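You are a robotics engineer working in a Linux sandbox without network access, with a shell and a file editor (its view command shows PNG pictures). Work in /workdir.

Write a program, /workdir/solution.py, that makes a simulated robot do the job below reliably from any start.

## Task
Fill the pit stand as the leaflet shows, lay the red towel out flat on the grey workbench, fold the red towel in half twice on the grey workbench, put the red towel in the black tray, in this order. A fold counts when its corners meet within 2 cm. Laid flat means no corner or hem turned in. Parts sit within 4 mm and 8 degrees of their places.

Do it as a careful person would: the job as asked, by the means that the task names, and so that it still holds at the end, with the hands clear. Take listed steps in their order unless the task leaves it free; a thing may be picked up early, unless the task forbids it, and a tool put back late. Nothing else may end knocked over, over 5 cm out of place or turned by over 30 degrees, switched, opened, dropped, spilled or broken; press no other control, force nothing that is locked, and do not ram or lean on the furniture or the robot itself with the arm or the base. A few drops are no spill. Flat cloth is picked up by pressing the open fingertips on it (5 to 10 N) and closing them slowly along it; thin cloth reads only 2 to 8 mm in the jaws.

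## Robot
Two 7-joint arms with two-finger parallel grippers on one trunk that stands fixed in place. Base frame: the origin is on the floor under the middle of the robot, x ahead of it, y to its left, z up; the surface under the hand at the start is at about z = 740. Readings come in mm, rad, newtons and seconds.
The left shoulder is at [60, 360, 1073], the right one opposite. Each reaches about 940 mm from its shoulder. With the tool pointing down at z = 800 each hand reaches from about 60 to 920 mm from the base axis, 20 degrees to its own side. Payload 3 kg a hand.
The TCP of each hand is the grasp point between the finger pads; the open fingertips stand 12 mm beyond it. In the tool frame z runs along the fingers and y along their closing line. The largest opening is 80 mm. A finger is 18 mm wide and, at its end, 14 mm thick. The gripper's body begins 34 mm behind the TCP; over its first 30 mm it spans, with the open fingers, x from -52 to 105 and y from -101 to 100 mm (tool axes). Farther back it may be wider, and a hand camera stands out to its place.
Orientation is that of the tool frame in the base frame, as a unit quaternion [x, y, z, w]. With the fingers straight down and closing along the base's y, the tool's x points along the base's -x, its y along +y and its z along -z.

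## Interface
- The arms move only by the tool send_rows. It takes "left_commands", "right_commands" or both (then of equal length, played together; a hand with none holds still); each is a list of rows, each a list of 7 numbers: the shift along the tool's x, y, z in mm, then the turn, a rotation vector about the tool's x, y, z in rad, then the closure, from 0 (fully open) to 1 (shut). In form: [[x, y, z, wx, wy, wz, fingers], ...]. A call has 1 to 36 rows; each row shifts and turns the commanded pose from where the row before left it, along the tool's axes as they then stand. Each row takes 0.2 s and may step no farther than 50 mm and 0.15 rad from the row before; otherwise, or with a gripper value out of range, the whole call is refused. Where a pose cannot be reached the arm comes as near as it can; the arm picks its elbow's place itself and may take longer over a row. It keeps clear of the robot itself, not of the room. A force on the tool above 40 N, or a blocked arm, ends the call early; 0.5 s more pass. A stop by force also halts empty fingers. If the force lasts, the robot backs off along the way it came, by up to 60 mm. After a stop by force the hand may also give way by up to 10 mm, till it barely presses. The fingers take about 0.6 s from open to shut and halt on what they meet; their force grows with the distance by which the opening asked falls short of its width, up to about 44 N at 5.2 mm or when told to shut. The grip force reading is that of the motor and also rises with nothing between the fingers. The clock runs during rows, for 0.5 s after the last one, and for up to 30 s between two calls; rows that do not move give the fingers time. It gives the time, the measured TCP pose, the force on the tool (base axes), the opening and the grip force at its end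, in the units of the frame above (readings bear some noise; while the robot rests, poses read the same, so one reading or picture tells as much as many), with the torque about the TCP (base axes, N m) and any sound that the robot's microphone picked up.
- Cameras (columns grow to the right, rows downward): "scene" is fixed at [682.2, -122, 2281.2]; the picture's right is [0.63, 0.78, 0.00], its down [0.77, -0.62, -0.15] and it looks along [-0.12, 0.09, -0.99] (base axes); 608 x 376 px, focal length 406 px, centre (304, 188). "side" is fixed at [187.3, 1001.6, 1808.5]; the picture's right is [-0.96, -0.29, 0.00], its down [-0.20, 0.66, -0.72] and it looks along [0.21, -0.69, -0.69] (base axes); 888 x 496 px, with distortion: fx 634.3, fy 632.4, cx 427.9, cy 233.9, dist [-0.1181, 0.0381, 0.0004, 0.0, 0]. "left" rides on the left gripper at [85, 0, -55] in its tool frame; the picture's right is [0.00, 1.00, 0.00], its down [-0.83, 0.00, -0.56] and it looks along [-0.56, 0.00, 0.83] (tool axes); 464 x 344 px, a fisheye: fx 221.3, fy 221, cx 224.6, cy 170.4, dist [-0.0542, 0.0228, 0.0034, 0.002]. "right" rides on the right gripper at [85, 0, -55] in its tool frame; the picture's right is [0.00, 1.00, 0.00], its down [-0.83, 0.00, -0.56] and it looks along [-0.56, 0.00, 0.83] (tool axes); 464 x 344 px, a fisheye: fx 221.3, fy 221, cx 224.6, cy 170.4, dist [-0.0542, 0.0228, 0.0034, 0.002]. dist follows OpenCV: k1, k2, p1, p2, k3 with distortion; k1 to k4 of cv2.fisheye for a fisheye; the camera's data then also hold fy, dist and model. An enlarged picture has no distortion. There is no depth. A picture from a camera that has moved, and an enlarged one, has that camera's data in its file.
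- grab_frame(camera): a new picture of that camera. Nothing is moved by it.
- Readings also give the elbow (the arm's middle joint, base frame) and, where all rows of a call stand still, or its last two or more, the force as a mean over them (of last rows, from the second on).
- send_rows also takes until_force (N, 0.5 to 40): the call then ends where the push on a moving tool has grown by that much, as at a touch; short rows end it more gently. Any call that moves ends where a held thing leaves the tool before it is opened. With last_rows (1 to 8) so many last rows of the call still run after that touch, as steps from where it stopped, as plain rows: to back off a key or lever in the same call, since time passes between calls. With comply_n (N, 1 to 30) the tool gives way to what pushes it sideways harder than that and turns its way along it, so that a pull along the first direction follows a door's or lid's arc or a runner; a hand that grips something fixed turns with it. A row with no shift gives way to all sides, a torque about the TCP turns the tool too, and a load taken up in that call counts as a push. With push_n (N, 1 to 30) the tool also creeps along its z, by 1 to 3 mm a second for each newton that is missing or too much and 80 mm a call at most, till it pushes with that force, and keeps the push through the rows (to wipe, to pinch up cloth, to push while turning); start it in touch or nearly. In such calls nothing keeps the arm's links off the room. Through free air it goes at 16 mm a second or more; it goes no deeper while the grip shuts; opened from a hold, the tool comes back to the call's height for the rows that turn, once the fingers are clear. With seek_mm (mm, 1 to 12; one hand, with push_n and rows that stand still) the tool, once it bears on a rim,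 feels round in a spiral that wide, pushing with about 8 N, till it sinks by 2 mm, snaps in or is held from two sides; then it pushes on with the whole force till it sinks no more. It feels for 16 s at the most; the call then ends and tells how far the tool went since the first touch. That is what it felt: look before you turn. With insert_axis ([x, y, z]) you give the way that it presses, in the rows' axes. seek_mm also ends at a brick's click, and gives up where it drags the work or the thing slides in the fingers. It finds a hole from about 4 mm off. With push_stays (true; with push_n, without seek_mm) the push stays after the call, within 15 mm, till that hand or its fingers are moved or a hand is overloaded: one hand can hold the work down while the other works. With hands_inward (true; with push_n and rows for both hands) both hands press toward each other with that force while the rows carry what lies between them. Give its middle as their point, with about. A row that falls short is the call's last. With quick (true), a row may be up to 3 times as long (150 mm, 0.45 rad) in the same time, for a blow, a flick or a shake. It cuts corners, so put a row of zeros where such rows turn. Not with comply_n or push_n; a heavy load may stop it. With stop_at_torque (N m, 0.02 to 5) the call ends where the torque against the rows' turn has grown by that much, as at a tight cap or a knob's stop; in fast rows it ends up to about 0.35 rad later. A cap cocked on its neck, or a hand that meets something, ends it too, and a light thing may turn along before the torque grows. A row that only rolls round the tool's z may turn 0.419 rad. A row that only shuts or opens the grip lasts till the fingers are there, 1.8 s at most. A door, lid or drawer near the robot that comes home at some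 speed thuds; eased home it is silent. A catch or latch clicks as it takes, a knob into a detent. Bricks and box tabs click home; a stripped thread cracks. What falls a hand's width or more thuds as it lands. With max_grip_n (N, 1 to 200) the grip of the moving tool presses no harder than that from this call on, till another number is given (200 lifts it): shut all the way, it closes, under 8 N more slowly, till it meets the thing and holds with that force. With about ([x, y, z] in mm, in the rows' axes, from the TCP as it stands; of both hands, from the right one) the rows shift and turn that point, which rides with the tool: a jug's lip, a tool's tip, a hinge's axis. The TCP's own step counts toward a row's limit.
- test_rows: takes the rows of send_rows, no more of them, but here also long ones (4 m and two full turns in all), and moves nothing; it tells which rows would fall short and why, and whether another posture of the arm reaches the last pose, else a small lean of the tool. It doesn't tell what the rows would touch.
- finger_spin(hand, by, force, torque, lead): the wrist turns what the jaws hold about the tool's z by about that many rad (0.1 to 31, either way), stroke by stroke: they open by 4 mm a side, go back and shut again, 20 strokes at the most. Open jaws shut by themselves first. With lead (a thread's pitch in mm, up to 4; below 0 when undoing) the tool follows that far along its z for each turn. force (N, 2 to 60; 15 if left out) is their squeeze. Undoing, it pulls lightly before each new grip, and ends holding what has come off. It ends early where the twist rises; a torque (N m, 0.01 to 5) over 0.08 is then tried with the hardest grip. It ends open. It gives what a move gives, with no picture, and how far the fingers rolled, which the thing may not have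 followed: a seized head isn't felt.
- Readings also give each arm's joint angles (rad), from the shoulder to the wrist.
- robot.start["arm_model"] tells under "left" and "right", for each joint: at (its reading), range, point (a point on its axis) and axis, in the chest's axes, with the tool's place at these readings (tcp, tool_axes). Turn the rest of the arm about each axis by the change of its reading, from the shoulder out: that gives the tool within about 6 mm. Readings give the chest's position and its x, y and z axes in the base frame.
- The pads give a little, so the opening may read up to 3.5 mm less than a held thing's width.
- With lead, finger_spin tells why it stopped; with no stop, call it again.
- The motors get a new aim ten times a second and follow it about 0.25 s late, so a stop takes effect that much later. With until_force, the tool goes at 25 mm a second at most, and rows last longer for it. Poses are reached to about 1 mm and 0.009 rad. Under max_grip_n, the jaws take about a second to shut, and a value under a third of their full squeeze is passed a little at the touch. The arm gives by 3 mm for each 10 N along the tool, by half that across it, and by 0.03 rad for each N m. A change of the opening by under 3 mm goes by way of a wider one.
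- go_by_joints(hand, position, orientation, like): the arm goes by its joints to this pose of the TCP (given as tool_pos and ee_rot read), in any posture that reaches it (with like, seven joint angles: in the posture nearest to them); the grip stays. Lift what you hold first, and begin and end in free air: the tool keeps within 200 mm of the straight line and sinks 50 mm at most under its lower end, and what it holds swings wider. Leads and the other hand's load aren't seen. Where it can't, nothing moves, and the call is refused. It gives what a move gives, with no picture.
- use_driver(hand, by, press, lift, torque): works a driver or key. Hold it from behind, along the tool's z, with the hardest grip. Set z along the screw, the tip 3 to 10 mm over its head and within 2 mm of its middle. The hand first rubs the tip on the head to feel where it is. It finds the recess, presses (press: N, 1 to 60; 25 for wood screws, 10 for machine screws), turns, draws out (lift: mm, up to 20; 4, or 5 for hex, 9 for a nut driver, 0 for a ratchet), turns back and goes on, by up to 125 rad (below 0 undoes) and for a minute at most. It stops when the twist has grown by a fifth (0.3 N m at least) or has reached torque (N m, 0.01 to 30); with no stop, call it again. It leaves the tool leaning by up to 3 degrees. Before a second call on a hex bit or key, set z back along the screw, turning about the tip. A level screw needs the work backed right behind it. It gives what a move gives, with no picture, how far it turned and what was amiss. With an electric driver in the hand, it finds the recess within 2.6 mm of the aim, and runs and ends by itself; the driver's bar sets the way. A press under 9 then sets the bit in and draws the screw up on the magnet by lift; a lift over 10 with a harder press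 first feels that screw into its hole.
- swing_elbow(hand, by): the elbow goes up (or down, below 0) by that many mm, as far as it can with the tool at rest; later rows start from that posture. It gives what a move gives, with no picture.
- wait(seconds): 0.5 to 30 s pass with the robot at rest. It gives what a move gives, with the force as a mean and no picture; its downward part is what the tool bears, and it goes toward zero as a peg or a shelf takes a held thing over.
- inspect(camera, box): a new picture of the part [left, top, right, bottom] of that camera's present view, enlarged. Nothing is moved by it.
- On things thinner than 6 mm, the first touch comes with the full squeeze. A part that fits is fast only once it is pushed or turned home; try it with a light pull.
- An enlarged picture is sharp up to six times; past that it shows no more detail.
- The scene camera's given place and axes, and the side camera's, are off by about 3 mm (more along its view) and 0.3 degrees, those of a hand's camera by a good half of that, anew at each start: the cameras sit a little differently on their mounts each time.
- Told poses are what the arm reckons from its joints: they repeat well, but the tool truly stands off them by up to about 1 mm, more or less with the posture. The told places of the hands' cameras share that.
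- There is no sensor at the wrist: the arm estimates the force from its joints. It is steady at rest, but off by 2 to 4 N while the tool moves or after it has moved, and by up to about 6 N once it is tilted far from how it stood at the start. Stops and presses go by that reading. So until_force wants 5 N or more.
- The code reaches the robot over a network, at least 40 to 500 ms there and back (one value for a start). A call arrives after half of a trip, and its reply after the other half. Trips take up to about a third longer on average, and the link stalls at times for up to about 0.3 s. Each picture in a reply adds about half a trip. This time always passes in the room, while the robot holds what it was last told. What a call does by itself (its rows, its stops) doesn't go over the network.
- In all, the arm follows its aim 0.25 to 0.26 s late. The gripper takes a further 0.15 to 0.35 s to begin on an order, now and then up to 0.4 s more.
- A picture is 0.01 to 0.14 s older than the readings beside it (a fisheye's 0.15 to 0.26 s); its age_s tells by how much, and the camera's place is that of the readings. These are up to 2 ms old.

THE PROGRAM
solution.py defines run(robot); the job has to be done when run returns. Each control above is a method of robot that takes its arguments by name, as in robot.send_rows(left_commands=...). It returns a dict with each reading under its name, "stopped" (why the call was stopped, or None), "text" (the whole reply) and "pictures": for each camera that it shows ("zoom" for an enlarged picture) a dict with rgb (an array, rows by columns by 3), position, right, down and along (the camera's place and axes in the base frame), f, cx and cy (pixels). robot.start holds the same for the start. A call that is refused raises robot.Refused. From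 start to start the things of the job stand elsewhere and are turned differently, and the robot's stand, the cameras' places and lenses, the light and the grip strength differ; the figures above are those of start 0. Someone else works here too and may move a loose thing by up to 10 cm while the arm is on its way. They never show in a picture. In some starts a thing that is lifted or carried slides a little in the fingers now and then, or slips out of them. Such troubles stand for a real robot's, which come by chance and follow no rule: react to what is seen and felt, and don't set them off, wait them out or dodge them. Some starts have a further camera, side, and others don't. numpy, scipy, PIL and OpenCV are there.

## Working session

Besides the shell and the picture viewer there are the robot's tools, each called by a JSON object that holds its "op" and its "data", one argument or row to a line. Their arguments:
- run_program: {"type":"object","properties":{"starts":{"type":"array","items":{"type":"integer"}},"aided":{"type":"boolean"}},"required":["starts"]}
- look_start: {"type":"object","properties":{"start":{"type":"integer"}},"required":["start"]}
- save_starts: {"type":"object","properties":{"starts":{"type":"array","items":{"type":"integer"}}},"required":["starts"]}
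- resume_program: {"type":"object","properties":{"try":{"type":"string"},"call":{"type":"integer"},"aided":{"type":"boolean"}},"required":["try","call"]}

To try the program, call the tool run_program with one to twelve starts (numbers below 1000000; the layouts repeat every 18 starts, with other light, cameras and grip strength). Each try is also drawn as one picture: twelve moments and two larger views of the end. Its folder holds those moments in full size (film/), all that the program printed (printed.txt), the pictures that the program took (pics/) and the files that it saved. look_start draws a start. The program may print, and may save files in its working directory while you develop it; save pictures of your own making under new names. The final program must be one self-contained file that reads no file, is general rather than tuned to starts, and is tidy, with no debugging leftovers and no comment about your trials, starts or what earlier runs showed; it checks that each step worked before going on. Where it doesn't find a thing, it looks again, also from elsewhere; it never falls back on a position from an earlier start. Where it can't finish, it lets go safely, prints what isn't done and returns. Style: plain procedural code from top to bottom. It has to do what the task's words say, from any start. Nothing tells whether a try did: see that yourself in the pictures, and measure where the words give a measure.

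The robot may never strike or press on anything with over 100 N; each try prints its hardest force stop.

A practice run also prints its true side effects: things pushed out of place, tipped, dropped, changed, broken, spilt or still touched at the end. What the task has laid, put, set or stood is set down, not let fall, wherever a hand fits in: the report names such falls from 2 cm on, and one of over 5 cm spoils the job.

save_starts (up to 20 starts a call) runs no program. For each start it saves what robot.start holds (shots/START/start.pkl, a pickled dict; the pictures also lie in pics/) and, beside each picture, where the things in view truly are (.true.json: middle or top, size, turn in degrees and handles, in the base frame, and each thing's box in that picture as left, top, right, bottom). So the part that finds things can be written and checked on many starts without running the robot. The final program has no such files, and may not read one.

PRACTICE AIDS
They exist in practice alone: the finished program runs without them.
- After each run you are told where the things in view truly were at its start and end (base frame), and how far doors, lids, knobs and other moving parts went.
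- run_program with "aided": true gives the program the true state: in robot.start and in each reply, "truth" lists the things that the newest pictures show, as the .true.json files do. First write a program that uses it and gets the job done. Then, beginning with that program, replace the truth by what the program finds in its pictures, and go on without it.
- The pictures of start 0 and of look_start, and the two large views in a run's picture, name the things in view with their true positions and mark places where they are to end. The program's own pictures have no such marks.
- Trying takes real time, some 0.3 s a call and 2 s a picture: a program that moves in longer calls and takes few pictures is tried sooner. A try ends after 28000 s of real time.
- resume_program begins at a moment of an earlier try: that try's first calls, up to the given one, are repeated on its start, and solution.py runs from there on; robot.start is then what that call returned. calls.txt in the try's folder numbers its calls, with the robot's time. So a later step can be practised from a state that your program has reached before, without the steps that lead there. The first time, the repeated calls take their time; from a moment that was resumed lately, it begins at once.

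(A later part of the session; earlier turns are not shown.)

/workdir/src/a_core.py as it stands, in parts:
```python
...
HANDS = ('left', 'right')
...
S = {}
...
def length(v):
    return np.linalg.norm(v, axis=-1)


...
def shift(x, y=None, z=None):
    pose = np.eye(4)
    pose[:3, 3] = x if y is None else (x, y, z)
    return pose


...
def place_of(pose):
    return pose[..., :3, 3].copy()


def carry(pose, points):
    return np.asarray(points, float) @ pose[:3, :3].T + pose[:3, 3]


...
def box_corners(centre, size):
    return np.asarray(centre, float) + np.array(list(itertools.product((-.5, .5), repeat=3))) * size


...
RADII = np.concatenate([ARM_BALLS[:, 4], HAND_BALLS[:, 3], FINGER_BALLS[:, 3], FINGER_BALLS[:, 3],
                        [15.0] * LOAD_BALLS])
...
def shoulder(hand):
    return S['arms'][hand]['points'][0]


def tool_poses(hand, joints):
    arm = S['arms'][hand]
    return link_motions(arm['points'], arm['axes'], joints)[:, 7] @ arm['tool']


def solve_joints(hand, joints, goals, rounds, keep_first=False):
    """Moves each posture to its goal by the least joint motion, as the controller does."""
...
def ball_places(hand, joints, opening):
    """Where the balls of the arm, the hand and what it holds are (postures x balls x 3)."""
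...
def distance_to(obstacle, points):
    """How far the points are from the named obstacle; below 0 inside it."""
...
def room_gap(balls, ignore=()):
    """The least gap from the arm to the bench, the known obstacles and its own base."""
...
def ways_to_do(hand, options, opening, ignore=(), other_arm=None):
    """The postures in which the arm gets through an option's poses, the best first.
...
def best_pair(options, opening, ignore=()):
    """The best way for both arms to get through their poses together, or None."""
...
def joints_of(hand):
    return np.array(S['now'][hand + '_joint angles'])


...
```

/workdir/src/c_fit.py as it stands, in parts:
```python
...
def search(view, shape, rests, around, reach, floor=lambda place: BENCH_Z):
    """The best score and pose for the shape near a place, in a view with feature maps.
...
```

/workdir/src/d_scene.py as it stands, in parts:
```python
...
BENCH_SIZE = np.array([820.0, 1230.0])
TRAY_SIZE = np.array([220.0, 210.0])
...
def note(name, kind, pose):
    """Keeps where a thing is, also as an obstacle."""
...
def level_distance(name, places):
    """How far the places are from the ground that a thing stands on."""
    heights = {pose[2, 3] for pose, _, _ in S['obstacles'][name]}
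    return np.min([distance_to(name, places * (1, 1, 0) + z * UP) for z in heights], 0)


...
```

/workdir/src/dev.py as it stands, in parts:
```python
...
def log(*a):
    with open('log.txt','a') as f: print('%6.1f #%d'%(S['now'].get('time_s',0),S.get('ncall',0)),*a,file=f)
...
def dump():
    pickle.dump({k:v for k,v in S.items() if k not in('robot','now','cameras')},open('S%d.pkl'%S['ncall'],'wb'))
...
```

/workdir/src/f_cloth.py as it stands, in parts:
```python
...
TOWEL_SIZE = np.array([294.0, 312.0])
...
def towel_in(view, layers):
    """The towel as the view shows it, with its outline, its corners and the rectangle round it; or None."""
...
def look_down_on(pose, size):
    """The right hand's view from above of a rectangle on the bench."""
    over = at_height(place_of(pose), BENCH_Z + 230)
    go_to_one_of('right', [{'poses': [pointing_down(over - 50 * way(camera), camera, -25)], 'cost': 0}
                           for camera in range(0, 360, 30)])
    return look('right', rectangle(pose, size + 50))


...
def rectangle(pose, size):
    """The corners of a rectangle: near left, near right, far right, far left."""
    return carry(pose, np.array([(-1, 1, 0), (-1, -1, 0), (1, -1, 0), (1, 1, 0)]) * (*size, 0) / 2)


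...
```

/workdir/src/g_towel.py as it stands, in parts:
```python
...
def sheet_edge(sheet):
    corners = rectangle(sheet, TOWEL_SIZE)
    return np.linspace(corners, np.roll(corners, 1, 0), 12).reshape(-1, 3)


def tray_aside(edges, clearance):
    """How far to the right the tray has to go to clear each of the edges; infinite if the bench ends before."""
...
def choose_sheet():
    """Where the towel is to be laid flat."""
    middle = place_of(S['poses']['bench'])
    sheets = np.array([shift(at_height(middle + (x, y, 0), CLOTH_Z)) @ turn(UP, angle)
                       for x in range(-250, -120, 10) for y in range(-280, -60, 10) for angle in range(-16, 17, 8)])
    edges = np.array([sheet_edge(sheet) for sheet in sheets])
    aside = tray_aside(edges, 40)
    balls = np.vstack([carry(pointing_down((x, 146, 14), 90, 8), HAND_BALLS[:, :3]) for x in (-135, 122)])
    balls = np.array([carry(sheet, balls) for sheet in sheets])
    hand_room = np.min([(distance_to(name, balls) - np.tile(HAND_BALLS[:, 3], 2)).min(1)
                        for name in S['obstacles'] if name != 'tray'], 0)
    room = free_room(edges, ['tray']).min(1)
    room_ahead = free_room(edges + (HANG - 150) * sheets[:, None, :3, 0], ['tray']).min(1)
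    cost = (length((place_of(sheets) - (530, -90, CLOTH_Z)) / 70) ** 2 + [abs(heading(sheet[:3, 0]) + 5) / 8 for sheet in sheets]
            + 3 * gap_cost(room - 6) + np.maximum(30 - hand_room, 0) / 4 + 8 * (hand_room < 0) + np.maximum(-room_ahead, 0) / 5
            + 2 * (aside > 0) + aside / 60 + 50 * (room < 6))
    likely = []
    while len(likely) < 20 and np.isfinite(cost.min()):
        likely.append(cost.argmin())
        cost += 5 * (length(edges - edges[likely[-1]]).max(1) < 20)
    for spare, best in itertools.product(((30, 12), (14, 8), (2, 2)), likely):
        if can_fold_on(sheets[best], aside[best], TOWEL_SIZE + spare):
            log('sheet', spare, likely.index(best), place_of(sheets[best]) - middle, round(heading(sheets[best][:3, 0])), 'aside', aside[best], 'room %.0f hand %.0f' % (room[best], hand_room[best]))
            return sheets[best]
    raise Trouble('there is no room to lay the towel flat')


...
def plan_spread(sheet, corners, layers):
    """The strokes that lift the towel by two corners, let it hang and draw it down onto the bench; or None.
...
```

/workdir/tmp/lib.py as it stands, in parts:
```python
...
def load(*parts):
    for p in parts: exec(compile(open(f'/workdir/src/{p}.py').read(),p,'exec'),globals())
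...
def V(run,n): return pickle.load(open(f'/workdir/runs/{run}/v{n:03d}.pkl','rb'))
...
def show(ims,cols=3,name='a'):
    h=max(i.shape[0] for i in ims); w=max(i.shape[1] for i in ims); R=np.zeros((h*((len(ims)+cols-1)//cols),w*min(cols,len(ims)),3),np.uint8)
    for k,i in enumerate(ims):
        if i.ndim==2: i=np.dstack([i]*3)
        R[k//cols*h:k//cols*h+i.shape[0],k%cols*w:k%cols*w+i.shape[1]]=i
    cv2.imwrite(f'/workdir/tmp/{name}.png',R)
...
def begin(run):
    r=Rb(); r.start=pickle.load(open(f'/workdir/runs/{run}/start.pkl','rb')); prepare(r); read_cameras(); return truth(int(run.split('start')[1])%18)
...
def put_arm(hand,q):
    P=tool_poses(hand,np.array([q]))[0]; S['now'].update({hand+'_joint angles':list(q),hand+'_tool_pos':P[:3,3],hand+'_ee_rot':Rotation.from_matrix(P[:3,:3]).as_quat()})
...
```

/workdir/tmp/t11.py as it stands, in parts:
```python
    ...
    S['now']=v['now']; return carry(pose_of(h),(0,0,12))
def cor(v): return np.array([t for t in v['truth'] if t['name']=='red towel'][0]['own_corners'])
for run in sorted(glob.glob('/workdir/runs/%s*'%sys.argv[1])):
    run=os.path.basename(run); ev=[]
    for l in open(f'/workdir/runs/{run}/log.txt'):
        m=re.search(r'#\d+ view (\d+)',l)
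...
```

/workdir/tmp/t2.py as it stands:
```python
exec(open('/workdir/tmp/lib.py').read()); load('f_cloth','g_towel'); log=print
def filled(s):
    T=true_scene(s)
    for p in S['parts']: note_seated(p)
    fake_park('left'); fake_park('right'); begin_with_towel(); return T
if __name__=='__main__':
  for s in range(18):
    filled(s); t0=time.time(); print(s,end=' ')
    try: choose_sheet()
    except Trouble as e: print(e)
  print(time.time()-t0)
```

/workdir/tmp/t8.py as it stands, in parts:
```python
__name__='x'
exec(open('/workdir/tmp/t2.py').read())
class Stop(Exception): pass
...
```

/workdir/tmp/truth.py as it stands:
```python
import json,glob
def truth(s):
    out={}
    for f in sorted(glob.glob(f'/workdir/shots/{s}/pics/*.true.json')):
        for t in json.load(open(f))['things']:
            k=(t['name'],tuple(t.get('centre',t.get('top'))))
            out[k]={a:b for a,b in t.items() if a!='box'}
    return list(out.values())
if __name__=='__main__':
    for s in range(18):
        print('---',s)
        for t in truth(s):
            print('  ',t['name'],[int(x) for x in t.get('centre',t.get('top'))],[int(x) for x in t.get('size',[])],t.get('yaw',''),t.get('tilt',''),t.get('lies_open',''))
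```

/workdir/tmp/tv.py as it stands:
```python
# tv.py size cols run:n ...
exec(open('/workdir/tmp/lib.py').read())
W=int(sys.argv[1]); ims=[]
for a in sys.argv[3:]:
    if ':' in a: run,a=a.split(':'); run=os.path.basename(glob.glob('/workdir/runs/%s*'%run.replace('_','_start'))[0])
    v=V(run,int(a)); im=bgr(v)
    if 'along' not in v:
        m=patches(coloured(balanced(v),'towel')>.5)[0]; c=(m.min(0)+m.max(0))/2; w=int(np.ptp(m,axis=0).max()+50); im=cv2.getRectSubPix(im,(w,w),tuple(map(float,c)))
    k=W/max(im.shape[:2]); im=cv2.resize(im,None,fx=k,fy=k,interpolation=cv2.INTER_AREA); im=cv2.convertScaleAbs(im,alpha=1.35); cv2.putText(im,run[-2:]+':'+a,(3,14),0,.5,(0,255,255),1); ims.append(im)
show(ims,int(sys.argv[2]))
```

```bash
cd /workdir; cat tmp/tl; tmp/tl 029_start64 435 475 | cut -c1-220; awk '$2>445 && $2<470' runs/029_start64/joints.txt | cut -c1-220; echo; tmp/tl 029_start67 530 600 | cut -c1-200; python3 - <<'E'
exec(open('/workdir/tmp/lib.py').read())
last=None
for n in range(1,90):
    v=V('029_start67',n); t=[t for t in v['truth'] or [] if t['name']=='towel tray']
    if t and t[0]['top']!=last: last=t[0]['top']; print(n,v['now']['time_s'],last,t[0]['yaw'])
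E
```

```text
#!/bin/bash
# tl RUN t0 t1 [more]
awk -v a=${2:-0} -v b=${3:-99999} '$1>=a && $1<=b' runs/$1/log.txt | grep -E "TOWEL seen|pinched \[\(|pinched w|pairs|drag|spread|size|tray s|sheet|TROUBLE|heard|blocked|above 40|DONE|${4:-XXX}" | grep -vE 'view |size \[ *-1[0-9][0-9]' | sed -E 's/array//g; s/np.float[0-9]*//g; s/([0-9]\.[0-9][0-9])[0-9]+/\1/g; s/ +/ /g; s/, /,/g; s/[()]//g; s/\. / /g; s/\.\]/]/g' | tr -d "'" | cut -c1-170
 437.7 #289 pinched [right,90,-8,761.5,13.5]
 442.8 #292 tray share at rim 0.85
 456.5 #297 TROUBLE stopped right hand: the force on the tool passed its limit at 40 N the readings are from after the stop; the commanded pose is now the measured one
 464.5 #302 TOWEL seen 0.28 top 782.0 [[443,-290,749],[448,-304,753],[450,-316,760],[433,-311,766]] [12 15 17 18 23 27]
 464.5 #302 size [157.1 179 ] short 18
 464.5 #302 size [ 7.9 18.6] short 18
 469.5 #305 tray share right 0.80 [2.4 4.3 0 ]
293 448.1 send [-1.2, -0.53, 0.0, 2.75, 0.01, 0.92, -0.0] [190, 690, 1013] 27.5 1 [1.79, 1.37, -1.15, 2.82, 1.7, 1.04, -3.45] [354, -431, 776] 10.8 3
294 450.1 send [-1.2, -0.53, 0.0, 2.75, 0.01, 0.92, -0.0] [190, 690, 1013] 27.5 1 [1.79, 1.37, -1.15, 2.82, 1.7, 1.03, -3.45] [353, -432, 776] 30.0 4
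295 452.3 send [-1.2, -0.53, 0.0, 2.75, 0.01, 0.92, -0.0] [190, 690, 1013] 27.5 2 [1.88, 1.38, -1.44, 2.93, 1.45, 1.14, -3.47] [340, -448, 854] 30.5 2
296 453.6 send [-1.2, -0.53, 0.0, 2.75, 0.01, 0.92, -0.0] [190, 690, 1013] 27.5 1 [1.95, 1.41, -1.84, 2.93, 1.07, 1.26, -3.44] [340, -448, 950] 30.5 0
297 456.5 go_b [-1.2, -0.53, 0.0, 2.75, 0.01, 0.92, -0.0] [190, 690, 1013] 27.5 1 [1.7, 0.8, -1.24, 2.7, 0.66, 1.24, -2.47] [277, -340, 810] 30.5 2
298 457.9 send [-1.2, -0.53, 0.0, 2.75, 0.01, 0.92, -0.0] [190, 690, 1013] 27.5 2 [2.13, 0.85, -1.85, 2.71, 0.4, 1.6, -2.48] [276, -340, 950] 30.5 2
299 460.7 go_b [-1.2, -0.53, 0.0, 2.75, 0.01, 0.92, -0.0] [190, 690, 1013] 27.5 2 [1.4, 0.46, -1.2, 2.63, 0.15, 1.46, -1.7] [263, -371, 872] 30.5 3
300 462.5 go_b [-1.2, -0.53, 0.0, 2.75, 0.01, 0.92, -0.0] [190, 690, 1013] 27.5 1 [0.72, 0.19, -0.58, 2.54, -0.0, 1.35, -1.04] [320, -342, 864] 30.5 2
301 464.5 go_b [-1.2, -0.53, 0.0, 2.75, 0.01, 0.92, -0.0] [190, 690, 1013] 27.5 1 [0.12, -0.14, -0.03, 2.47, -0.2, 1.22, -0.33] [437, -360, 970] 30.5 2
303 468.3 go_b [-1.2, -0.53, 0.0, 2.75, 0.01, 0.92, -0.0] [190, 690, 1013] 27.5 2 [0.03, 0.05, -0.06, 2.59, 0.01, 0.5, 1.42] [501, -372, 880] 30.5 1
304 469.5 send [-1.2, -0.53, 0.0, 2.75, 0.01, 0.92, -0.0] [190, 690, 1013] 27.5 2 [0.03, 0.05, -0.06, 2.59, 0.01, 0.5, 1.42] [502, -372, 880] 25.5 1

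 530.4 #340 TOWEL seen 0.27 top 774.0 [[639,70,751],[629,67,759],[617,69,770],[631,74,746]] [ 7 9 10 12 15 22]
 530.4 #340 size [160.8 153.1] short 9
 536.8 #342 size [1 2.4] short 9
 551.5 #348 pinched [right,-90,-24,763.5,10.0]
 556.5 #351 tray share at rim 0.69
 572.5 #376 TOWEL seen 0.28 top 782.0 [[489,-334,760],[483,-337,764],[468,-331,771],[489,-320,754]] [ 7 14 16 18 21 24]
 572.5 #376 size [163.4 186.8] short 24
 572.5 #376 size [ 3.6 36.2] short 24
 572.5 #376 pairs [4.7,[ 332,-305],[ 433,-493],6.6,[ 332,-305],[ 473,-462],7.0,[ 332,-305],[ 315,-454]]
 572.5 #376 drag [right] [ 69.1 250.6 0 ]
 591.5 #382 pinched [right,90,-16,771.0,5.4]
1 0.0 [389.0, -389.0, 744.0] -90.0
84 603.8 [403.0, -258.0, 744.0] -103.0
```

```bash
cd /workdir; python3 tmp/tv.py 270 5 029_69:14 17 20 029_71:20 23 029_54:29 32 029_55:40 43 029_62:22 25 28 029_67:31 34 37; for s in 69 71 54 55 62 67; do grep -h "sheet\|pairs\|drag \[" runs/029_start$s/log.txt | head -6 | sed 's/np.float64//g;s/array//g' | cut -c1-200; echo; done
```

```text
 105.2 #59 sheet (30, 12) 9 [-210. -120.    5.] 0 aside 160.0 room 26 hand 8
 142.5 #80 pairs [((3.4), ([ 739, -287]), ([ 804, -525])), ((6.2), ([ 739, -287]), ([ 583, -470])), ((6.3), ([ 583, -470]), ([ 804, -525]))]
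 142.5 #80 drag ['right'] [-214.9  146.3    0. ]
 172.4 #102 pairs [((1.9), ([ 497, -138]), ([ 788, -240])), ((2.6), ([ 788, -240]), ([ 683, -514])), ((9.2), ([ 497, -138]), ([ 494, -361]))]
 172.4 #102 drag ['right'] [-80.   70.5   0. ]
 198.0 #122 pairs [((1.0), ([417, -64]), ([ 719, -133])), ((1.2), ([ 719, -133]), ([417, -64])), ((2.0), ([ 719, -133]), ([ 664, -419]))]

 144.2 #78 sheet (30, 12) 2 [-200. -140.    5.] 0 aside 140.0 room 63 hand 32
 181.4 #102 pairs [((3.3), ([ 653, -243]), ([ 810, -440])), ((5.9), ([ 653, -243]), ([ 590, -478])), ((7.0), ([ 810, -440]), ([ 590, -478]))]
 181.4 #102 drag ['right'] [-212.8  149.4    0. ]
 224.3 #127 pairs [((1.3), ([437, -86]), ([ 735, -163])), ((1.6), ([ 735, -163]), ([437, -86])), ((2.3), ([ 735, -163]), ([ 671, -452]))]
 224.3 #127 drag ['right'] [-251.6   65.5    0. ]
 263.5 #152 pairs [((1.5), ([589, -99]), ([ 623, -347])), ((2.7), ([432, -77]), ([ 623, -347])), ((3.2), ([432, -77]), ([589, -99]))]

 176.2 #109 sheet (30, 12) 0 [-220. -120.    5.] 0 aside 90.0 room 43 hand 35
 204.6 #133 pairs [((2.7), ([ 700, -185]), ([ 858, -376])), ((5.5), ([ 700, -185]), ([ 642, -425])), ((6.6), ([ 858, -376]), ([ 642, -425]))]
 204.6 #133 drag ['right'] [-213.8  147.9    0. ]
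 234.8 #158 pairs [((1.3), ([468, -44]), ([773, -89])), ((1.5), ([773, -89]), ([468, -44])), ((3.0), ([773, -89]), ([ 723, -379]))]
 234.8 #158 drag ['right'] [-253.3   58.6    0. ]
 266.9 #183 pairs [((2.6), ([489, -29]), ([ 714, -168])), ((3.6), ([618, -36]), ([450, -44])), ((3.7), ([450, -44]), ([618, -36]))]

 221.2 #128 sheet (30, 12) 0 [-210.  -70.    5.] 0 aside 10.0 room 46 hand 33
 249.2 #152 pairs [((3.0), ([ 757, -214]), ([ 907, -409])), ((4.7), ([ 845, -240]), ([ 907, -409])), ((5.9), ([ 757, -214]), ([ 689, -449]))]
 249.2 #152 drag ['right'] [-204.5  160.6    0. ]
 278.8 #177 pairs [((1.5), ([532, -56]), ([ 833, -118])), ((1.8), ([ 833, -118]), ([532, -56])), ((2.5), ([ 833, -118]), ([ 771, -407]))]
 278.8 #177 drag ['right'] [-249.1   74.5    0. ]
 310.7 #202 pairs [((2.1), ([567, -36]), ([ 784, -201])), ((3.8), ([685, -49]), ([ 784, -201])), ((4.4), ([516, -54]), ([ 784, -201]))]

 124.8 #70 sheet (30, 12) 0 [-210. -140.    5.] 0 aside 170.0 room 53 hand 52
 161.8 #95 pairs [((2.1), ([ 828, -101]), ([ 908, -340])), ((5.7), ([ 828, -101]), ([ 683, -297])), ((5.9), ([ 683, -297]), ([ 908, -340]))]
 161.8 #95 drag ['right'] [-231.3  118.7    0. ]
 196.4 #119 pairs [((1.3), ([570,  12]), ([870, -54])), ((1.5), ([870, -54]), ([570,  12])), ((2.2), ([870, -54]), ([ 793, -338]))]
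 196.4 #119 drag ['right'] [-55.6  46.8   0. ]
 231.2 #143 pairs [((0.6), ([492,  49]), ([803,  28])), ((0.7), ([803,  28]), ([492,  49])), ((2.3), ([803,  28]), ([ 777, -263]))]

 210.0 #114 sheet (30, 12) 0 [-200.  -70.    5.] 0 aside 0.0 room 43 hand 21
 210.0 #114 pairs [((3.0), ([ 757, -205]), ([ 793, -429])), ((6.0), ([ 757, -205]), ([ 585, -366])), ((7.5), ([ 585, -366]), ([ 793, -429]))]
 210.0 #114 drag ['right'] [-211.4  151.3    0. ]
 250.1 #139 pairs [((0.8), ([517, -48]), ([ 799, -170])), ((2.1), ([ 799, -170]), ([ 638, -407])), ((5.9), ([517, -48]), ([ 638, -407]))]
 250.1 #139 drag ['right'] [-91.7  81.1   0. ]
 278.0 #162 pairs [((0.1), ([405,  25]), ([708, -27])), ((0.3), ([708, -27]), ([405,  25])), ((2.5), ([708, -27]), ([ 655, -315]))]
```

View /workdir/tmp/a.png

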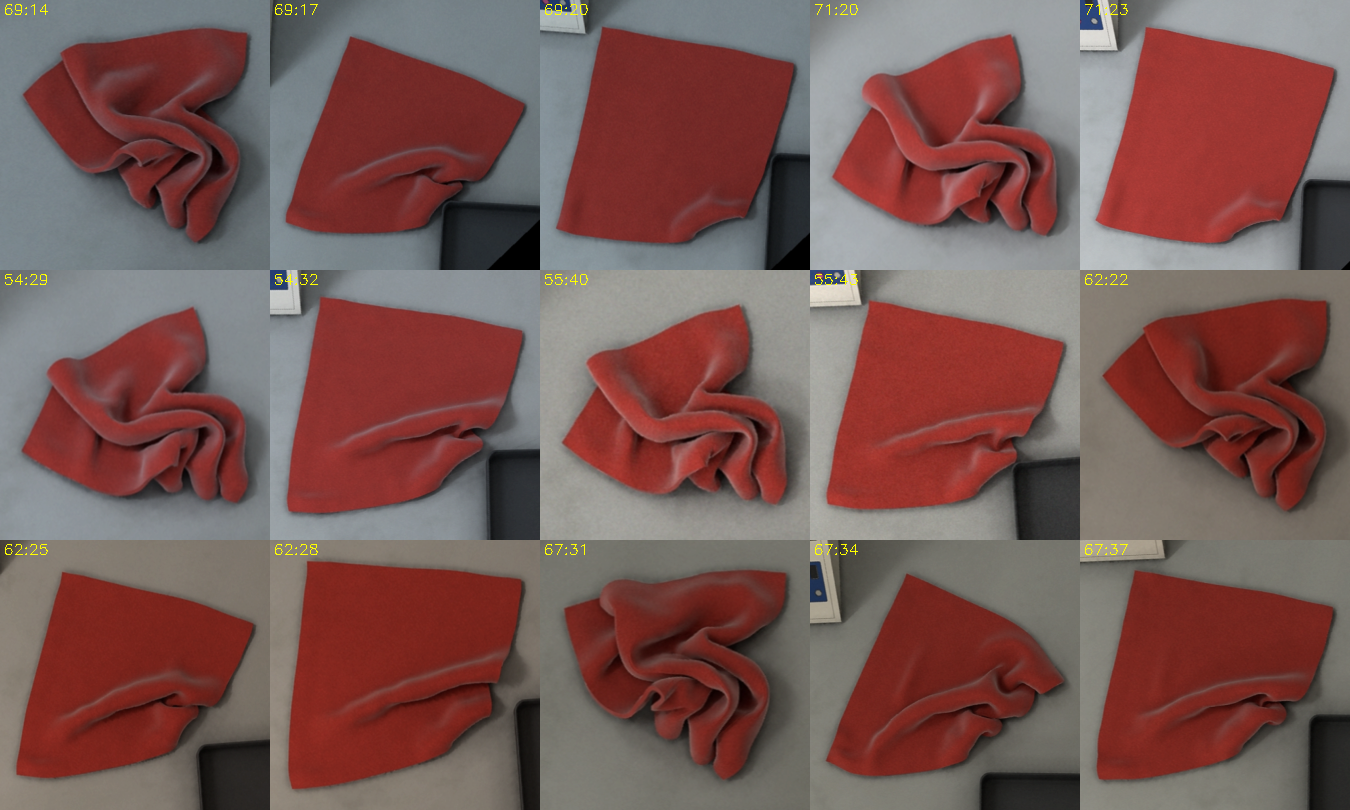

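```bash
cd /workdir; cat > tmp/t12.py <<'E'
exec(open('/workdir/tmp/lib.py').read()); load('f_cloth','g_towel')
import re
def state(run,n):
    run=os.path.basename(glob.glob('/workdir/runs/%s*'%run.replace('_','_start'))[0]); begin(run); k=None
    for l in open(f'/workdir/runs/{run}/log.txt'):
        if 'STEP' in l: k=int(re.search(r'#(\d+)',l)[1])
        if re.search(r'view %d '%n,l): break
    S.update(pickle.load(open(f'/workdir/runs/{run}/S{k}.pkl','rb'))); v=V(run,n); S['now'].update(v['now']); return towel_in(v,1)
CASES=[('029_69',17),('029_69',20),('029_71',23),('029_54',32),('029_55',43),('029_62',25),('029_62',28),('029_67',34),('029_67',37),('029_50',23),('029_60',30),('029_61',25),('029_63',28)]
E
cat > tmp/a.py <<'E'
exec(open('/workdir/tmp/t12.py').read())
def plan_strokes(o,ig=()):
    r=[]
    for h in HANDS:
        r.append(h[0]+':'+'/'.join(str(len(ways_to_do(h,[dict(x,poses=x['poses'][:k]) for x in o[h]],44,ig))) for k in (2,3,4,99)))
    return ' '.join(r)+' '+str(bool(best_pair(o,44,ig)))
for c in CASES:
    t=state(*c); cs=sorted(t['corners'],key=lambda k:k['doubt'])[:3]; Q=min(cs,key=lambda k:k['place'][0]); P=max([k for k in cs if k is not Q],key=lambda k:k['place'][1])
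    print(c,Q['place'][:2].round(),P['place'][:2].round(),'leaf %.0f'%level_distance('leaflet',P['place']),plan_spread(S['sheet'],{'left':Q,'right':P},1),'|',plan_spread(S['sheet'],{'left':P,'right':Q},1))
E
OMP_NUM_THREADS=1 python3 tmp/a.py
```

```text
('029_69', 17) [ 498. -139.] [ 789. -241.] leaf 116 l:86/43/43/24 r:76/59/58/1 False | l:0/0/0/0 r:116/44/42/0 False
('029_69', 20) [418. -64.] [ 719. -133.] leaf 13 l:102/52/52/27 r:0/0/0/0 False | l:0/0/0/0 r:107/38/36/0 False
('029_71', 23) [438. -87.] [ 735. -164.] leaf 32 l:99/43/43/43 r:0/0/0/0 False | l:0/0/0/0 r:108/39/38/0 False
('029_54', 32) [468. -44.] [773. -90.] leaf 16 l:104/51/51/51 r:0/0/0/0 False | l:0/0/0/0 r:115/40/38/17 False
('029_55', 43) [533. -57.] [ 834. -119.] leaf 1 l:89/28/28/28 r:0/0/0/0 False | l:0/0/0/0 r:112/52/52/43 False
('029_62', 25) [571.  13.] [871. -54.] leaf 83 l:100/50/50/50 r:3/3/3/3 False | l:0/0/0/0 r:94/41/37/31 False
('029_62', 28) [493.  50.] [803.  29.] leaf 61 l:114/52/52/52 r:13/9/9/8 False | l:18/12/12/12 r:103/41/39/33 False
('029_67', 34) [517. -49.] [ 799. -171.] leaf 91 l:90/48/48/40 r:12/9/8/2 False | l:0/0/0/0 r:113/41/40/11 False
('029_67', 37) [406.  25.] [708. -28.] leaf 11 l:101/45/45/44 r:29/17/17/12 False | l:26/14/14/11 r:113/44/42/13 False
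('029_50', 23) [517. -38.] [ 802. -158.] leaf 179 l:92/46/46/40 r:51/35/34/20 True | l:0/0/0/0 r:95/36/35/17 False
('029_60', 30) [511.  -4.] [ 787. -134.] leaf 115 l:103/56/56/55 r:57/40/38/28 True | l:3/2/2/2 r:102/36/36/30 False
('029_61', 25) [560. -87.] [ 836. -226.] leaf 161 l:81/43/43/43 r:37/28/28/19 True | l:0/0/0/0 r:114/44/43/19 False
('029_63', 28) [544.   1.] [ 806. -149.] leaf 134 l:92/56/56/56 r:52/40/38/32 True | l:0/0/0/0 r:97/35/33/28 False
```

```bash
cd /workdir; cat > tmp/a.py <<'E'
exec(open('/workdir/tmp/t12.py').read())
def plan_strokes(o,ig=()):
    h='right'; arm=S['arms'][h]; print(arm['low'],arm['high'])
    for w in ways_to_do(h,[dict(x,poses=x['poses'][:4],all=x['poses']) for x in o[h]],44,ig)[::4]:
        q=w['joints'][-1:]; r=[]
        for P in w['all'][4:]:
            q,g=solve_joints(h,q,P[None],8); b=ball_places(h,q,44)[:,:-3]
            r.append('%d%s %3.0f'%(g[0],np.flatnonzero((q[0]<arm['low'])|(q[0]>arm['high'])).tolist(),room_gap(b)[0]))
        print(w['lean'],r,q[0],place_of(P),min((round((distance_to(n,b[:,7:])-RADII[7:-3]).min()),n) for n in S['obstacles']))
t=state(*CASES[0]); cs=sorted(t['corners'],key=lambda k:k['doubt'])[:3]; Q=min(cs,key=lambda k:k['place'][0]); P=max([k for k in cs if k is not Q],key=lambda k:k['place'][1])
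plan_spread(S['sheet'],{'left':Q,'right':P},1)
E
OMP_NUM_THREADS=1 python3 tmp/a.py; cat > tmp/b.py <<'E'
__name__='x'
exec(open('/workdir/tmp/t2.py').read())
log=lambda *a:None
ims=[]; SH={}
for s in range(18):
    T=filled(s); sheet=SH[s]=choose_sheet(); im=np.full((250,300,3),255,np.uint8)
    px=lambda p:np.round(np.stack([(520-np.asarray(p)[...,1])/4,(1050-np.asarray(p)[...,0])/4],-1)).astype(np.int32)
    cv2.polylines(im,[px(rectangle(S['poses']['tray'],TRAY_SIZE))],True,(180,180,180))
    aside=tray_aside(sheet_edge(sheet)[None],40)[0]; note('tray','tray',shift(0,-aside,0)@S['poses']['tray'])
    for n,o in S['obstacles'].items():
        if n!='bench':
            for pose,half,_ in o: cv2.polylines(im,[cv2.convexHull(px(carry(pose,box_corners((0,0,0),2*half))))],True,(0,0,0))
    cv2.polylines(im,[px(rectangle(S['poses']['bench'],BENCH_SIZE))],True,(0,160,0)); cv2.polylines(im,[px(rectangle(sheet,TOWEL_SIZE))],True,(255,0,0))
    t=[t for t in T if t['name']=='red towel'][0]
    for k,c in enumerate(t['own_corners']): cv2.putText(im,str(k),tuple(px(c).tolist()),0,.35,(0,0,255))
    cv2.polylines(im,[px(t['corners'])],True,(0,0,255))
    for h in HANDS: cv2.circle(im,tuple(px(shoulder(h)).tolist()),20,(0,0,0))
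    cv2.putText(im,str(s),(140,240),0,.5,(0,0,0)); ims.append(im)
pickle.dump(SH,open('/workdir/tmp/sheets.pkl','wb')); show(ims,5)
E
OMP_NUM_THREADS=1 python3 tmp/b.py
```

```text
[-2.76 -1.63 -2.76  0.62 -2.76 -0.48 -3.55] [2.76 1.63 2.76 2.94 2.76 3.02 1.98]
(-90, 0) ['1[] 127', '1[3]  31', '1[3]  33'] [ 0.05 -0.24  0.18  3.14  0.18  0.25 -1.52] [ 321.93 -316.98  840.  ] (79, 'tray')
(-90, 0) ['1[] 127', '1[3]  31', '1[3]  33'] [ 0.04 -0.24  0.2   3.14  0.19  0.25 -1.53] [ 321.93 -316.98  840.  ] (79, 'tray')
(90, -8) ['1[] 126', '1[]  26', '1[3]  33'] [ 0.36 -0.25 -0.21  3.14  0.38  0.24  1.37] [ 321.93 -318.65  839.88] (78, 'tray')
(-90, 0) ['1[]  38', '1[]   5', '1[3]  32'] [ 0.17 -0.24 -0.01  3.14 -0.01  0.24 -1.4 ] [ 321.93 -316.98  840.  ] (79, 'tray')
(-90, -8) ['1[] 127', '1[]  35', '1[3]   1'] [-0.07 -0.24  0.28  3.11 -0.24  0.3  -1.14] [ 321.93 -315.31  839.88] (80, 'tray')
(-90, 16) ['1[] 126', '1[]  10', '1[3]  51'] [ 0.11 -0.22  0.08  3.08  0.92  0.37 -2.26] [ 321.93 -320.29  839.54] (78, 'tray')
(-90, -8) ['1[]  34', '1[]  -6', '1[3]   4'] [-0.2  -0.26  0.49  3.12 -0.05  0.29 -1.26] [ 321.93 -315.31  839.88] (80, 'tray')
(-90, 16) ['1[] 100', '1[3]  10', '1[3] -14'] [-2.3   0.36  2.13  3.14 -0.09  0.23 -1.61] [ 321.93 -320.29  839.54] (78, 'tray')
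(-90, 8) ['1[] 126', '1[]  20', '1[3]   4'] [ 2.24  0.67 -1.76  3.02  1.39  0.79 -2.4 ] [ 321.93 -318.65  839.88] (78, 'tray')
(-90, -16) ['1[] 128', '1[]  36', '1[3] -13'] [-0.11 -0.23  0.36  3.07 -0.51  0.4  -0.85] [ 321.93 -313.67  839.54] (80, 'tray')
(-90, -16) ['1[]  83', '1[]   2', '1[3] -15'] [-0.32 -0.26  0.65  3.08 -0.3   0.37 -0.98] [ 321.93 -313.67  839.54] (80, 'tray')
(90, -16) ['1[] 126', '1[]  17', '1[3]   7'] [ 2.19  0.57 -1.86  3.02  1.39  0.82  0.61] [ 321.93 -320.29  839.54] (78, 'tray')
(90, 22) ['1[] 128', '1[]  19', '1[3]  12'] [ 2.35  0.78 -1.5   2.99  0.93  0.64  1.42] [ 321.93 -312.48  839.13] (81, 'tray')
(-90, -24) ['1[]  92', '1[]   5', '1[3] -16'] [-0.51 -0.28  0.94  3.04 -0.36  0.46 -0.85] [ 321.93 -312.1   838.96] (81, 'tray')
(90, 22) ['1[] 128', '1[]  19', '1[3]  28'] [-0.74 -1.26  1.75  2.94  1.3   1.06  1.2 ] [ 321.93 -312.48  839.13] (81, 'tray')
```

View /workdir/tmp/a.png

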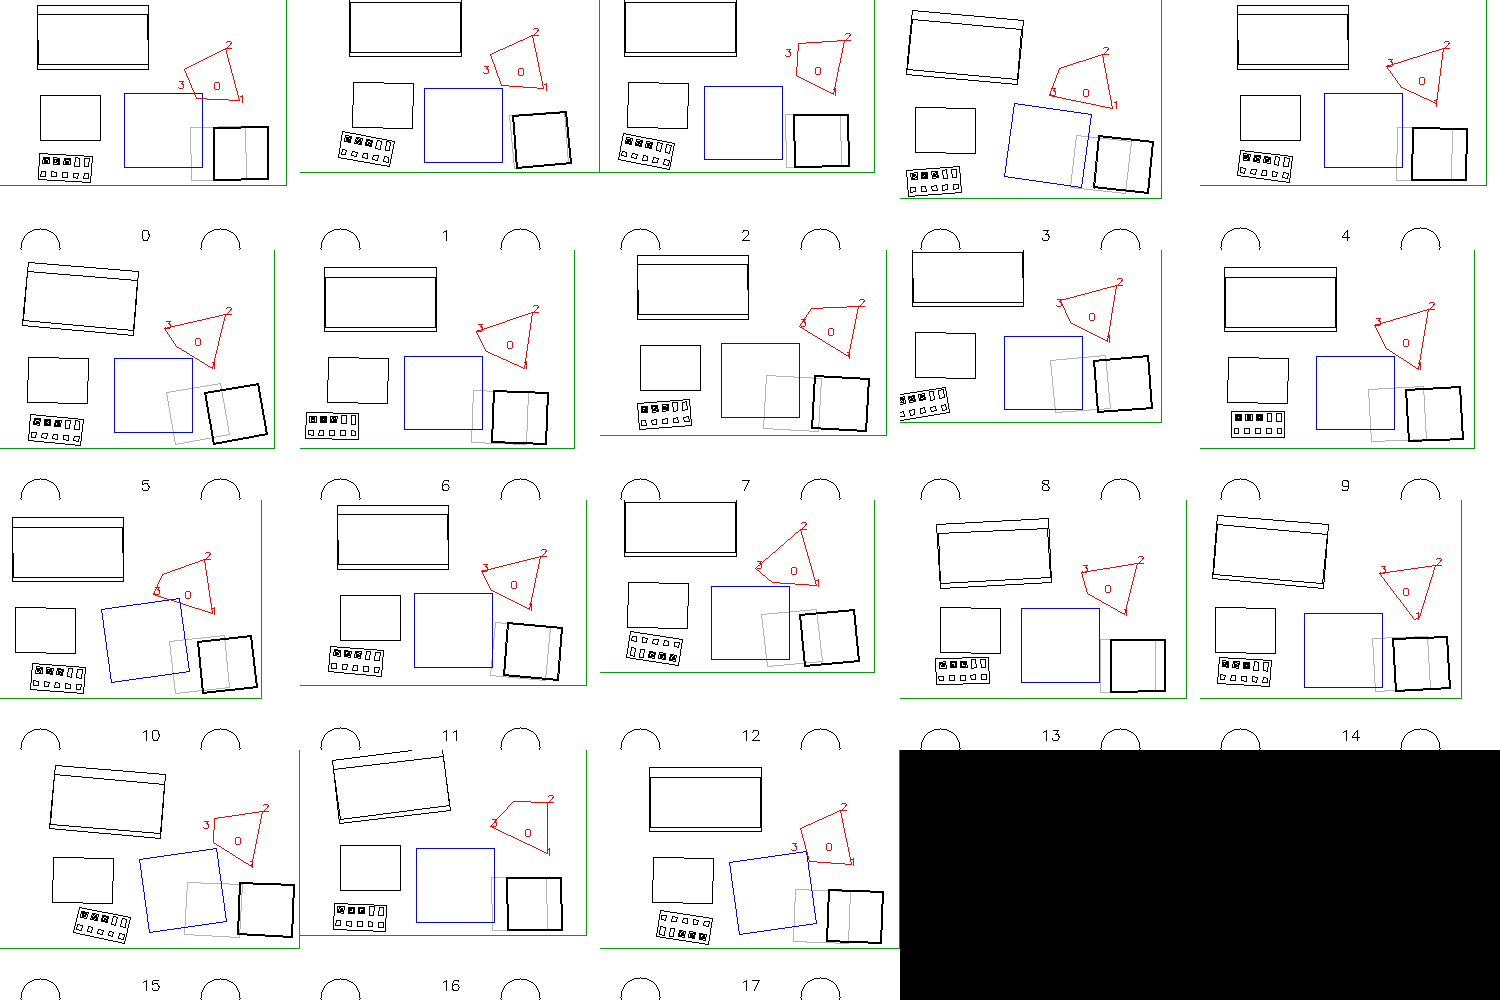

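```bash
cd /workdir; for s in 54 69 64 50; do grep -h "TOWEL seen" runs/029_start$s/log.txt | sed -n 2,4p | cut -c1-120; echo; done; grep -h "pairs" runs/029_start64/log.txt | sed 's/np.float64//g;s/array//g'
```

```text
 204.6 #133 TOWEL seen 0.38 top 798.0 [[694, -332, 743], [641, -429, 743], [859, -381, 744], [698, -188, 744]] [111. 144
 234.8 #158 TOWEL seen 0.83 top 779.0 [[569, -275, 743], [723, -384, 743], [771, -93, 747], [465, -47, 744]] [189. 251. 
 266.9 #183 TOWEL seen 0.55 top 775.0 [[563, -269, 743], [714, -172, 743], [482, -33, 757], [448, -47, 744]] [ 37. 179. 

 142.5 #80 TOWEL seen 0.37 top 799.0 [[673, -415, 743], [582, -474, 743], [805, -529, 744], [739, -288, 744]] [108. 143.
 172.4 #102 TOWEL seen 0.81 top 778.0 [[562, -362, 743], [683, -517, 743], [789, -242, 746], [497, -140, 743]] [197. 231
 198.0 #122 TOWEL seen 0.91 top 767.0 [[474, -304, 743], [665, -422, 743], [719, -134, 746], [416, -64, 744]] [225. 247.

 223.8 #147 TOWEL seen 0.37 top 804.0 [[657, -218, 743], [592, -320, 743], [814, -296, 744], [676, -94, 744]] [121. 125.
 277.9 #183 TOWEL seen 0.99 top 754.0 [[601, 109, 743], [639, -206, 746], [351, -241, 746], [313, 64, 754]] [290. 291. 3
 345.4 #230 TOWEL seen 0.52 top 764.0 [[610, 94, 743], [617, 90, 749], [329, 49, 764], [318, 59, 751]] [  8.  15. 285. 2

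 171.9 #87 TOWEL seen 0.34 top 798.0 [[670, -287, 743], [573, -337, 743], [789, -418, 743], [758, -196, 745]] [109. 127.
 220.2 #110 TOWEL seen 0.7 top 787.0 [[567, -247, 743], [638, -397, 743], [801, -156, 744], [513, -38, 750]] [166. 216. 
 284.6 #140 TOWEL seen 0.99 top 752.0 [[606, 115, 749], [602, -203, 747], [311, -202, 746], [314, 111, 751]] [291. 292. 

 223.8 #147 pairs [((2.4), ([677, -95]), ([ 815, -295])), ((5.2), ([ 767, -125]), ([ 815, -295])), ((7.1), ([677, -95]), ([ 594, -321]))]
```

```bash
cd /workdir; grep -h "^29[5-8] \|^ *29[5-8]" runs/029_start64/calls.txt | cut -c1-400; grep -h "456.5" runs/029_start64/log.txt | cut -c1-330; tail -12 runs/029_start69/calls.txt | cut -c1-300; tail -8 runs/029_start69/joints.txt; cat > tmp/a.py <<'E'
exec(open('/workdir/tmp/t12.py').read())
state('029_64',68); h='right'
q0=np.array([1.95, 1.41, -1.84, 2.93, 1.07, 1.26, -3.44]); q1=np.array([1.7, 0.8, -1.24, 2.7, 0.66, 1.24, -2.47]); put_arm(h,q0)
def rep(q):
    b=ball_places(h,q[None],30); d=length(b[0,:7,None]-b[0,None,16:])-RADII[:7,None]-RADII[16:]
    print(q,place_of(tool_poses(h,q[None])[0]),tool_poses(h,q[None])[0][:3,2],'room %.0f'%room_gap(b)[0],'self %.0f'%d.min(),np.unravel_index(d.argmin(),d.shape),sorted((round((distance_to(n,b[:,4:])-RADII[4:]).min()),n) for n in S['obstacles'])[:2])
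for q in np.linspace(q0,q1,4): rep(q)
def go_by_joints(h,g): print('go'); [rep(q) for q in np.linspace(joints_of(h),g,4)[1:]]; put_arm(h,g)
look=lambda *a:None
look_down_on(S['poses']['tray'],TRAY_SIZE); print(S['poses']['bench'][:3,3])
E
OMP_NUM_THREADS=1 python3 tmp/a.py
```

```text
295 452.3 s send_rows
296 453.6 s send_rows
297 456.5 s go_by_joints
298 457.9 s send_rows
 456.5 #297   >> go_by_joints stopped (right hand): the force on the tool passed its limit at 40 N (the readings are from after the stop); the commanded pose is now the measured one
 456.5 #297 TROUBLE stopped (right hand): the force on the tool passed its limit at 40 N (the readings are from after the stop); the commanded pose is now the measured one
305 460.6 s inspect
306 460.8 s inspect
307 461.1 s inspect
308 461.3 s inspect
309 461.5 s inspect
310 461.7 s inspect
311 461.9 s inspect
312 462.1 s inspect
313 462.3 s inspect
314 469.0 s go_by_joints
315 471.1 s go_by_joints
316 473.3 s go_by_joints
296 446.1 go_b [0.97, -0.16, -0.08, 2.64, -0.13, 0.7, 0.55] [325, 44, 937] 25.7 0 [1.34, -0.48, 0.04, 2.8, 0.02, 0.82, -0.02] [130, -15, 983] 31.5 1
298 447.0 send [0.97, -0.19, -0.08, 2.63, -0.13, 0.74, 0.54] [325, 44, 950] 25.7 1 [1.34, -0.48, 0.04, 2.8, 0.02, 0.82, -0.02] [130, -15, 983] 31.5 1
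299 449.9 go_b [0.24, -0.3, -0.04, 2.67, -0.08, 0.8, 0.36] [448, 288, 974] 25.7 1 [1.34, -0.48, 0.04, 2.8, 0.02, 0.82, -0.02] [130, -15, 983] 31.5 2
300 451.8 go_b [-0.46, -0.42, -0.04, 2.71, -0.04, 0.86, 0.18] [388, 542, 995] 25.7 1 [1.34, -0.48, 0.04, 2.8, 0.02, 0.82, -0.02] [130, -15, 983] 31.5 1
301 453.8 go_b [-1.2, -0.53, 0.0, 2.76, 0.0, 0.92, -0.0] [190, 689, 1013] 25.7 1 [1.34, -0.48, 0.04, 2.8, 0.02, 0.82, -0.02] [130, -15, 983] 31.5 2
320 469.0 go_b [-0.48, -0.33, -0.02, 2.61, 0.0, 0.91, -0.91] [410, 552, 1000] 25.7 1 [1.34, -0.48, 0.04, 2.8, 0.02, 0.82, -0.02] [130, -15, 983] 31.5 2
321 471.1 go_b [0.22, -0.12, -0.04, 2.45, -0.0, 0.91, -1.81] [498, 280, 974] 25.7 0 [1.34, -0.48, 0.04, 2.8, 0.02, 0.82, -0.02] [130, -15, 983] 31.5 1
322 473.3 go_b [0.87, 0.09, -0.01, 2.3, -0.02, 0.91, -2.7] [378, -10, 936] 25.7 1 [1.34, -0.48, 0.04, 2.8, 0.02, 0.82, -0.02] [130, -15, 983] 31.5 1
[ 1.95  1.41 -1.84  2.93  1.07  1.26 -3.44] [ 340.23 -448.28  949.61] [-0.05 -0.28 -0.96] room 3 self 65 (np.int64(3), np.int64(3)) [(3, 'bench'), (170, 'tray')]
[ 1.87  1.21 -1.64  2.85  0.93  1.25 -3.12] [ 317.4  -431.45  889.22] [-0.34 -0.26 -0.9 ] room 18 self 86 (np.int64(3), np.int64(3)) [(18, 'bench'), (103, 'tray')]
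[ 1.78  1.   -1.44  2.78  0.8   1.25 -2.79] [ 295.04 -394.5   841.38] [-0.55 -0.25 -0.8 ] room 46 self 110 (np.int64(3), np.int64(3)) [(46, 'bench'), (49, 'tray')]
[ 1.7   0.8  -1.24  2.7   0.66  1.24 -2.47] [ 277.63 -339.15  810.21] [-0.67 -0.27 -0.7 ] room -1 self 110 (np.int64(0), np.int64(26)) [(-1, 'tray'), (90, 'bench')]Traceback (most recent call last):
  File "/workdir/tmp/a.py", line 10, in <module>
    look_down_on(S['poses']['tray'],TRAY_SIZE); print(S['poses']['bench'][:3,3])
    ~~~~~~~~~~~~^^^^^^^^^^^^^^^^^^^^^^^^^^^^^^
  File "f_cloth", line 70, in look_down_on
  File "a_core", line 467, in go_to_one_of
  File "a_core", line 439, in travel
Trouble: the right arm has no clear way
```

```bash
cd /workdir; ls runs/029_start50 | grep -v "^v\|^S[0-9]"; cat runs/029_start50/printed.txt | head; grep -h "share at rim" runs/029*/log.txt | awk '{printf "%.2f ",$NF}'; echo; cat > tmp/a.py <<'E'
import pickle,glob,numpy as np,os
for r in sorted(glob.glob('/workdir/runs/0[12]*')):
    last={}; out=[]
    for f in sorted(glob.glob(r+'/v*.pkl')):
        v=pickle.load(open(f,'rb'))
        for t in v.get('truth') or []:
            n=t['name']; p=np.array(t.get('centre',t.get('top')))[:2]
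            if n in last and np.linalg.norm(p-last[n][0])>12 and not last[n][1]:
                d=min(np.linalg.norm(np.array(v['now'][h+'_tool_pos'])-np.array(t.get('centre',t.get('top')))) for h in('left','right'))
                if not any(k in n for k in('tube','battery','driver')) or d>70: out.append('%s %s@%.0f'%(n[-10:],(p-last[n][0]).astype(int).tolist(),v['now']['time_s']))
                last[n]=(p,True)
            else: last[n]=(p,last.get(n,(0,False))[1])
    out=[o for o in out if not ('tray' in o and abs(int(o.split('[')[1].split(',')[0]))<8 and ', -' in o) and 'red towel' not in o]
    if out: print(os.path.basename(r),*out)
E
python3 tmp/a.py
```

```text
calls.txt
film
film.png
joints.txt
log.txt
pics
printed.txt
solution.py
start.pkl
0.75 0.85 0.95 0.76 0.85 0.83 0.75 0.85 0.69 
014_start18 se battery [114, 114]@8
015_start19 se battery [166, 219]@7
015_start20 se battery [157, -343]@6
015_start21 se battery [-273, -197]@5
015_start22 se battery [175, 171]@8
015_start23 se battery [64, -22]@4
015_start24 se battery [-207, 58]@5
015_start27 se battery [406, 61]@5
015_start28 se battery [89, 196]@6
015_start30 se battery [-75, -207]@5
015_start32 se battery [31, 200]@6
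015_start33 se battery [-34, -192]@4
015_start34 se battery [21, -76]@5
016_start36 se battery [114, 114]@6
017_start36 se battery [114, 114]@6 nut driver [54, -18]@216
017_start48 se battery [-75, -207]@6
017_start51 se battery [-35, -192]@8 nut driver [-2, 333]@1056 nut driver [24, 165]@1088
018_start36 se battery [114, 114]@0
018_start45 se battery [406, 61]@0
018_start48 se battery [-75, -207]@0 w oil tube [8, -13]@106
018_start51 se battery [-35, -192]@0 n oil tube [3, -22]@208
019_start20 se battery [157, -343]@0
019_start21 se battery [-273, -197]@0
019_start23 se battery [64, -22]@0
019_start27 se battery [406, 61]@0
020_start21 se battery [-273, -197]@245
021_start20 se battery [157, -343]@0
021_start21 se battery [-273, -197]@0
021_start22 se battery [175, 171]@0
021_start23 se battery [64, -22]@0
021_start27 se battery [406, 61]@0
021_start32 se battery [31, 200]@0
022_start32 se battery [264, 192]@435
023_start32 se battery [264, 192]@435
024_start32 se battery [264, 192]@367 towel tray [1, 89]@545 black tray [1, 89]@545
025_start38 se battery [157, -343]@0
025_start39 se battery [-273, -196]@0
025_start40 se battery [175, 171]@0
025_start41 se battery [63, -22]@0
025_start50 se battery [31, 200]@0
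025_start63 se battery [406, 61]@0
026_start38 se battery [-67, -198]@278
027_start39 se battery [-325, -70]@235
029_start50 se battery [31, 200]@0
029_start54 se battery [114, 114]@0
029_start55 se battery [166, 219]@0
029_start60 se battery [-207, 58]@0
029_start61 se battery [35, 91]@0
029_start62 se battery [32, 323]@0
029_start63 se battery [406, 61]@0
029_start64 se battery [89, 196]@0
029_start67 se battery [166, 183]@0 towel tray [14, 131]@604 black tray [14, 131]@604
029_start69 se battery [-34, -192]@0
029_start71 se battery [173, -355]@0
```

```bash
cd /workdir; python3 tmp/tv.py 330 4 029_50:38 40 43 57 029_64:51 54 68 029_63:62
```

```text
(no output)
```

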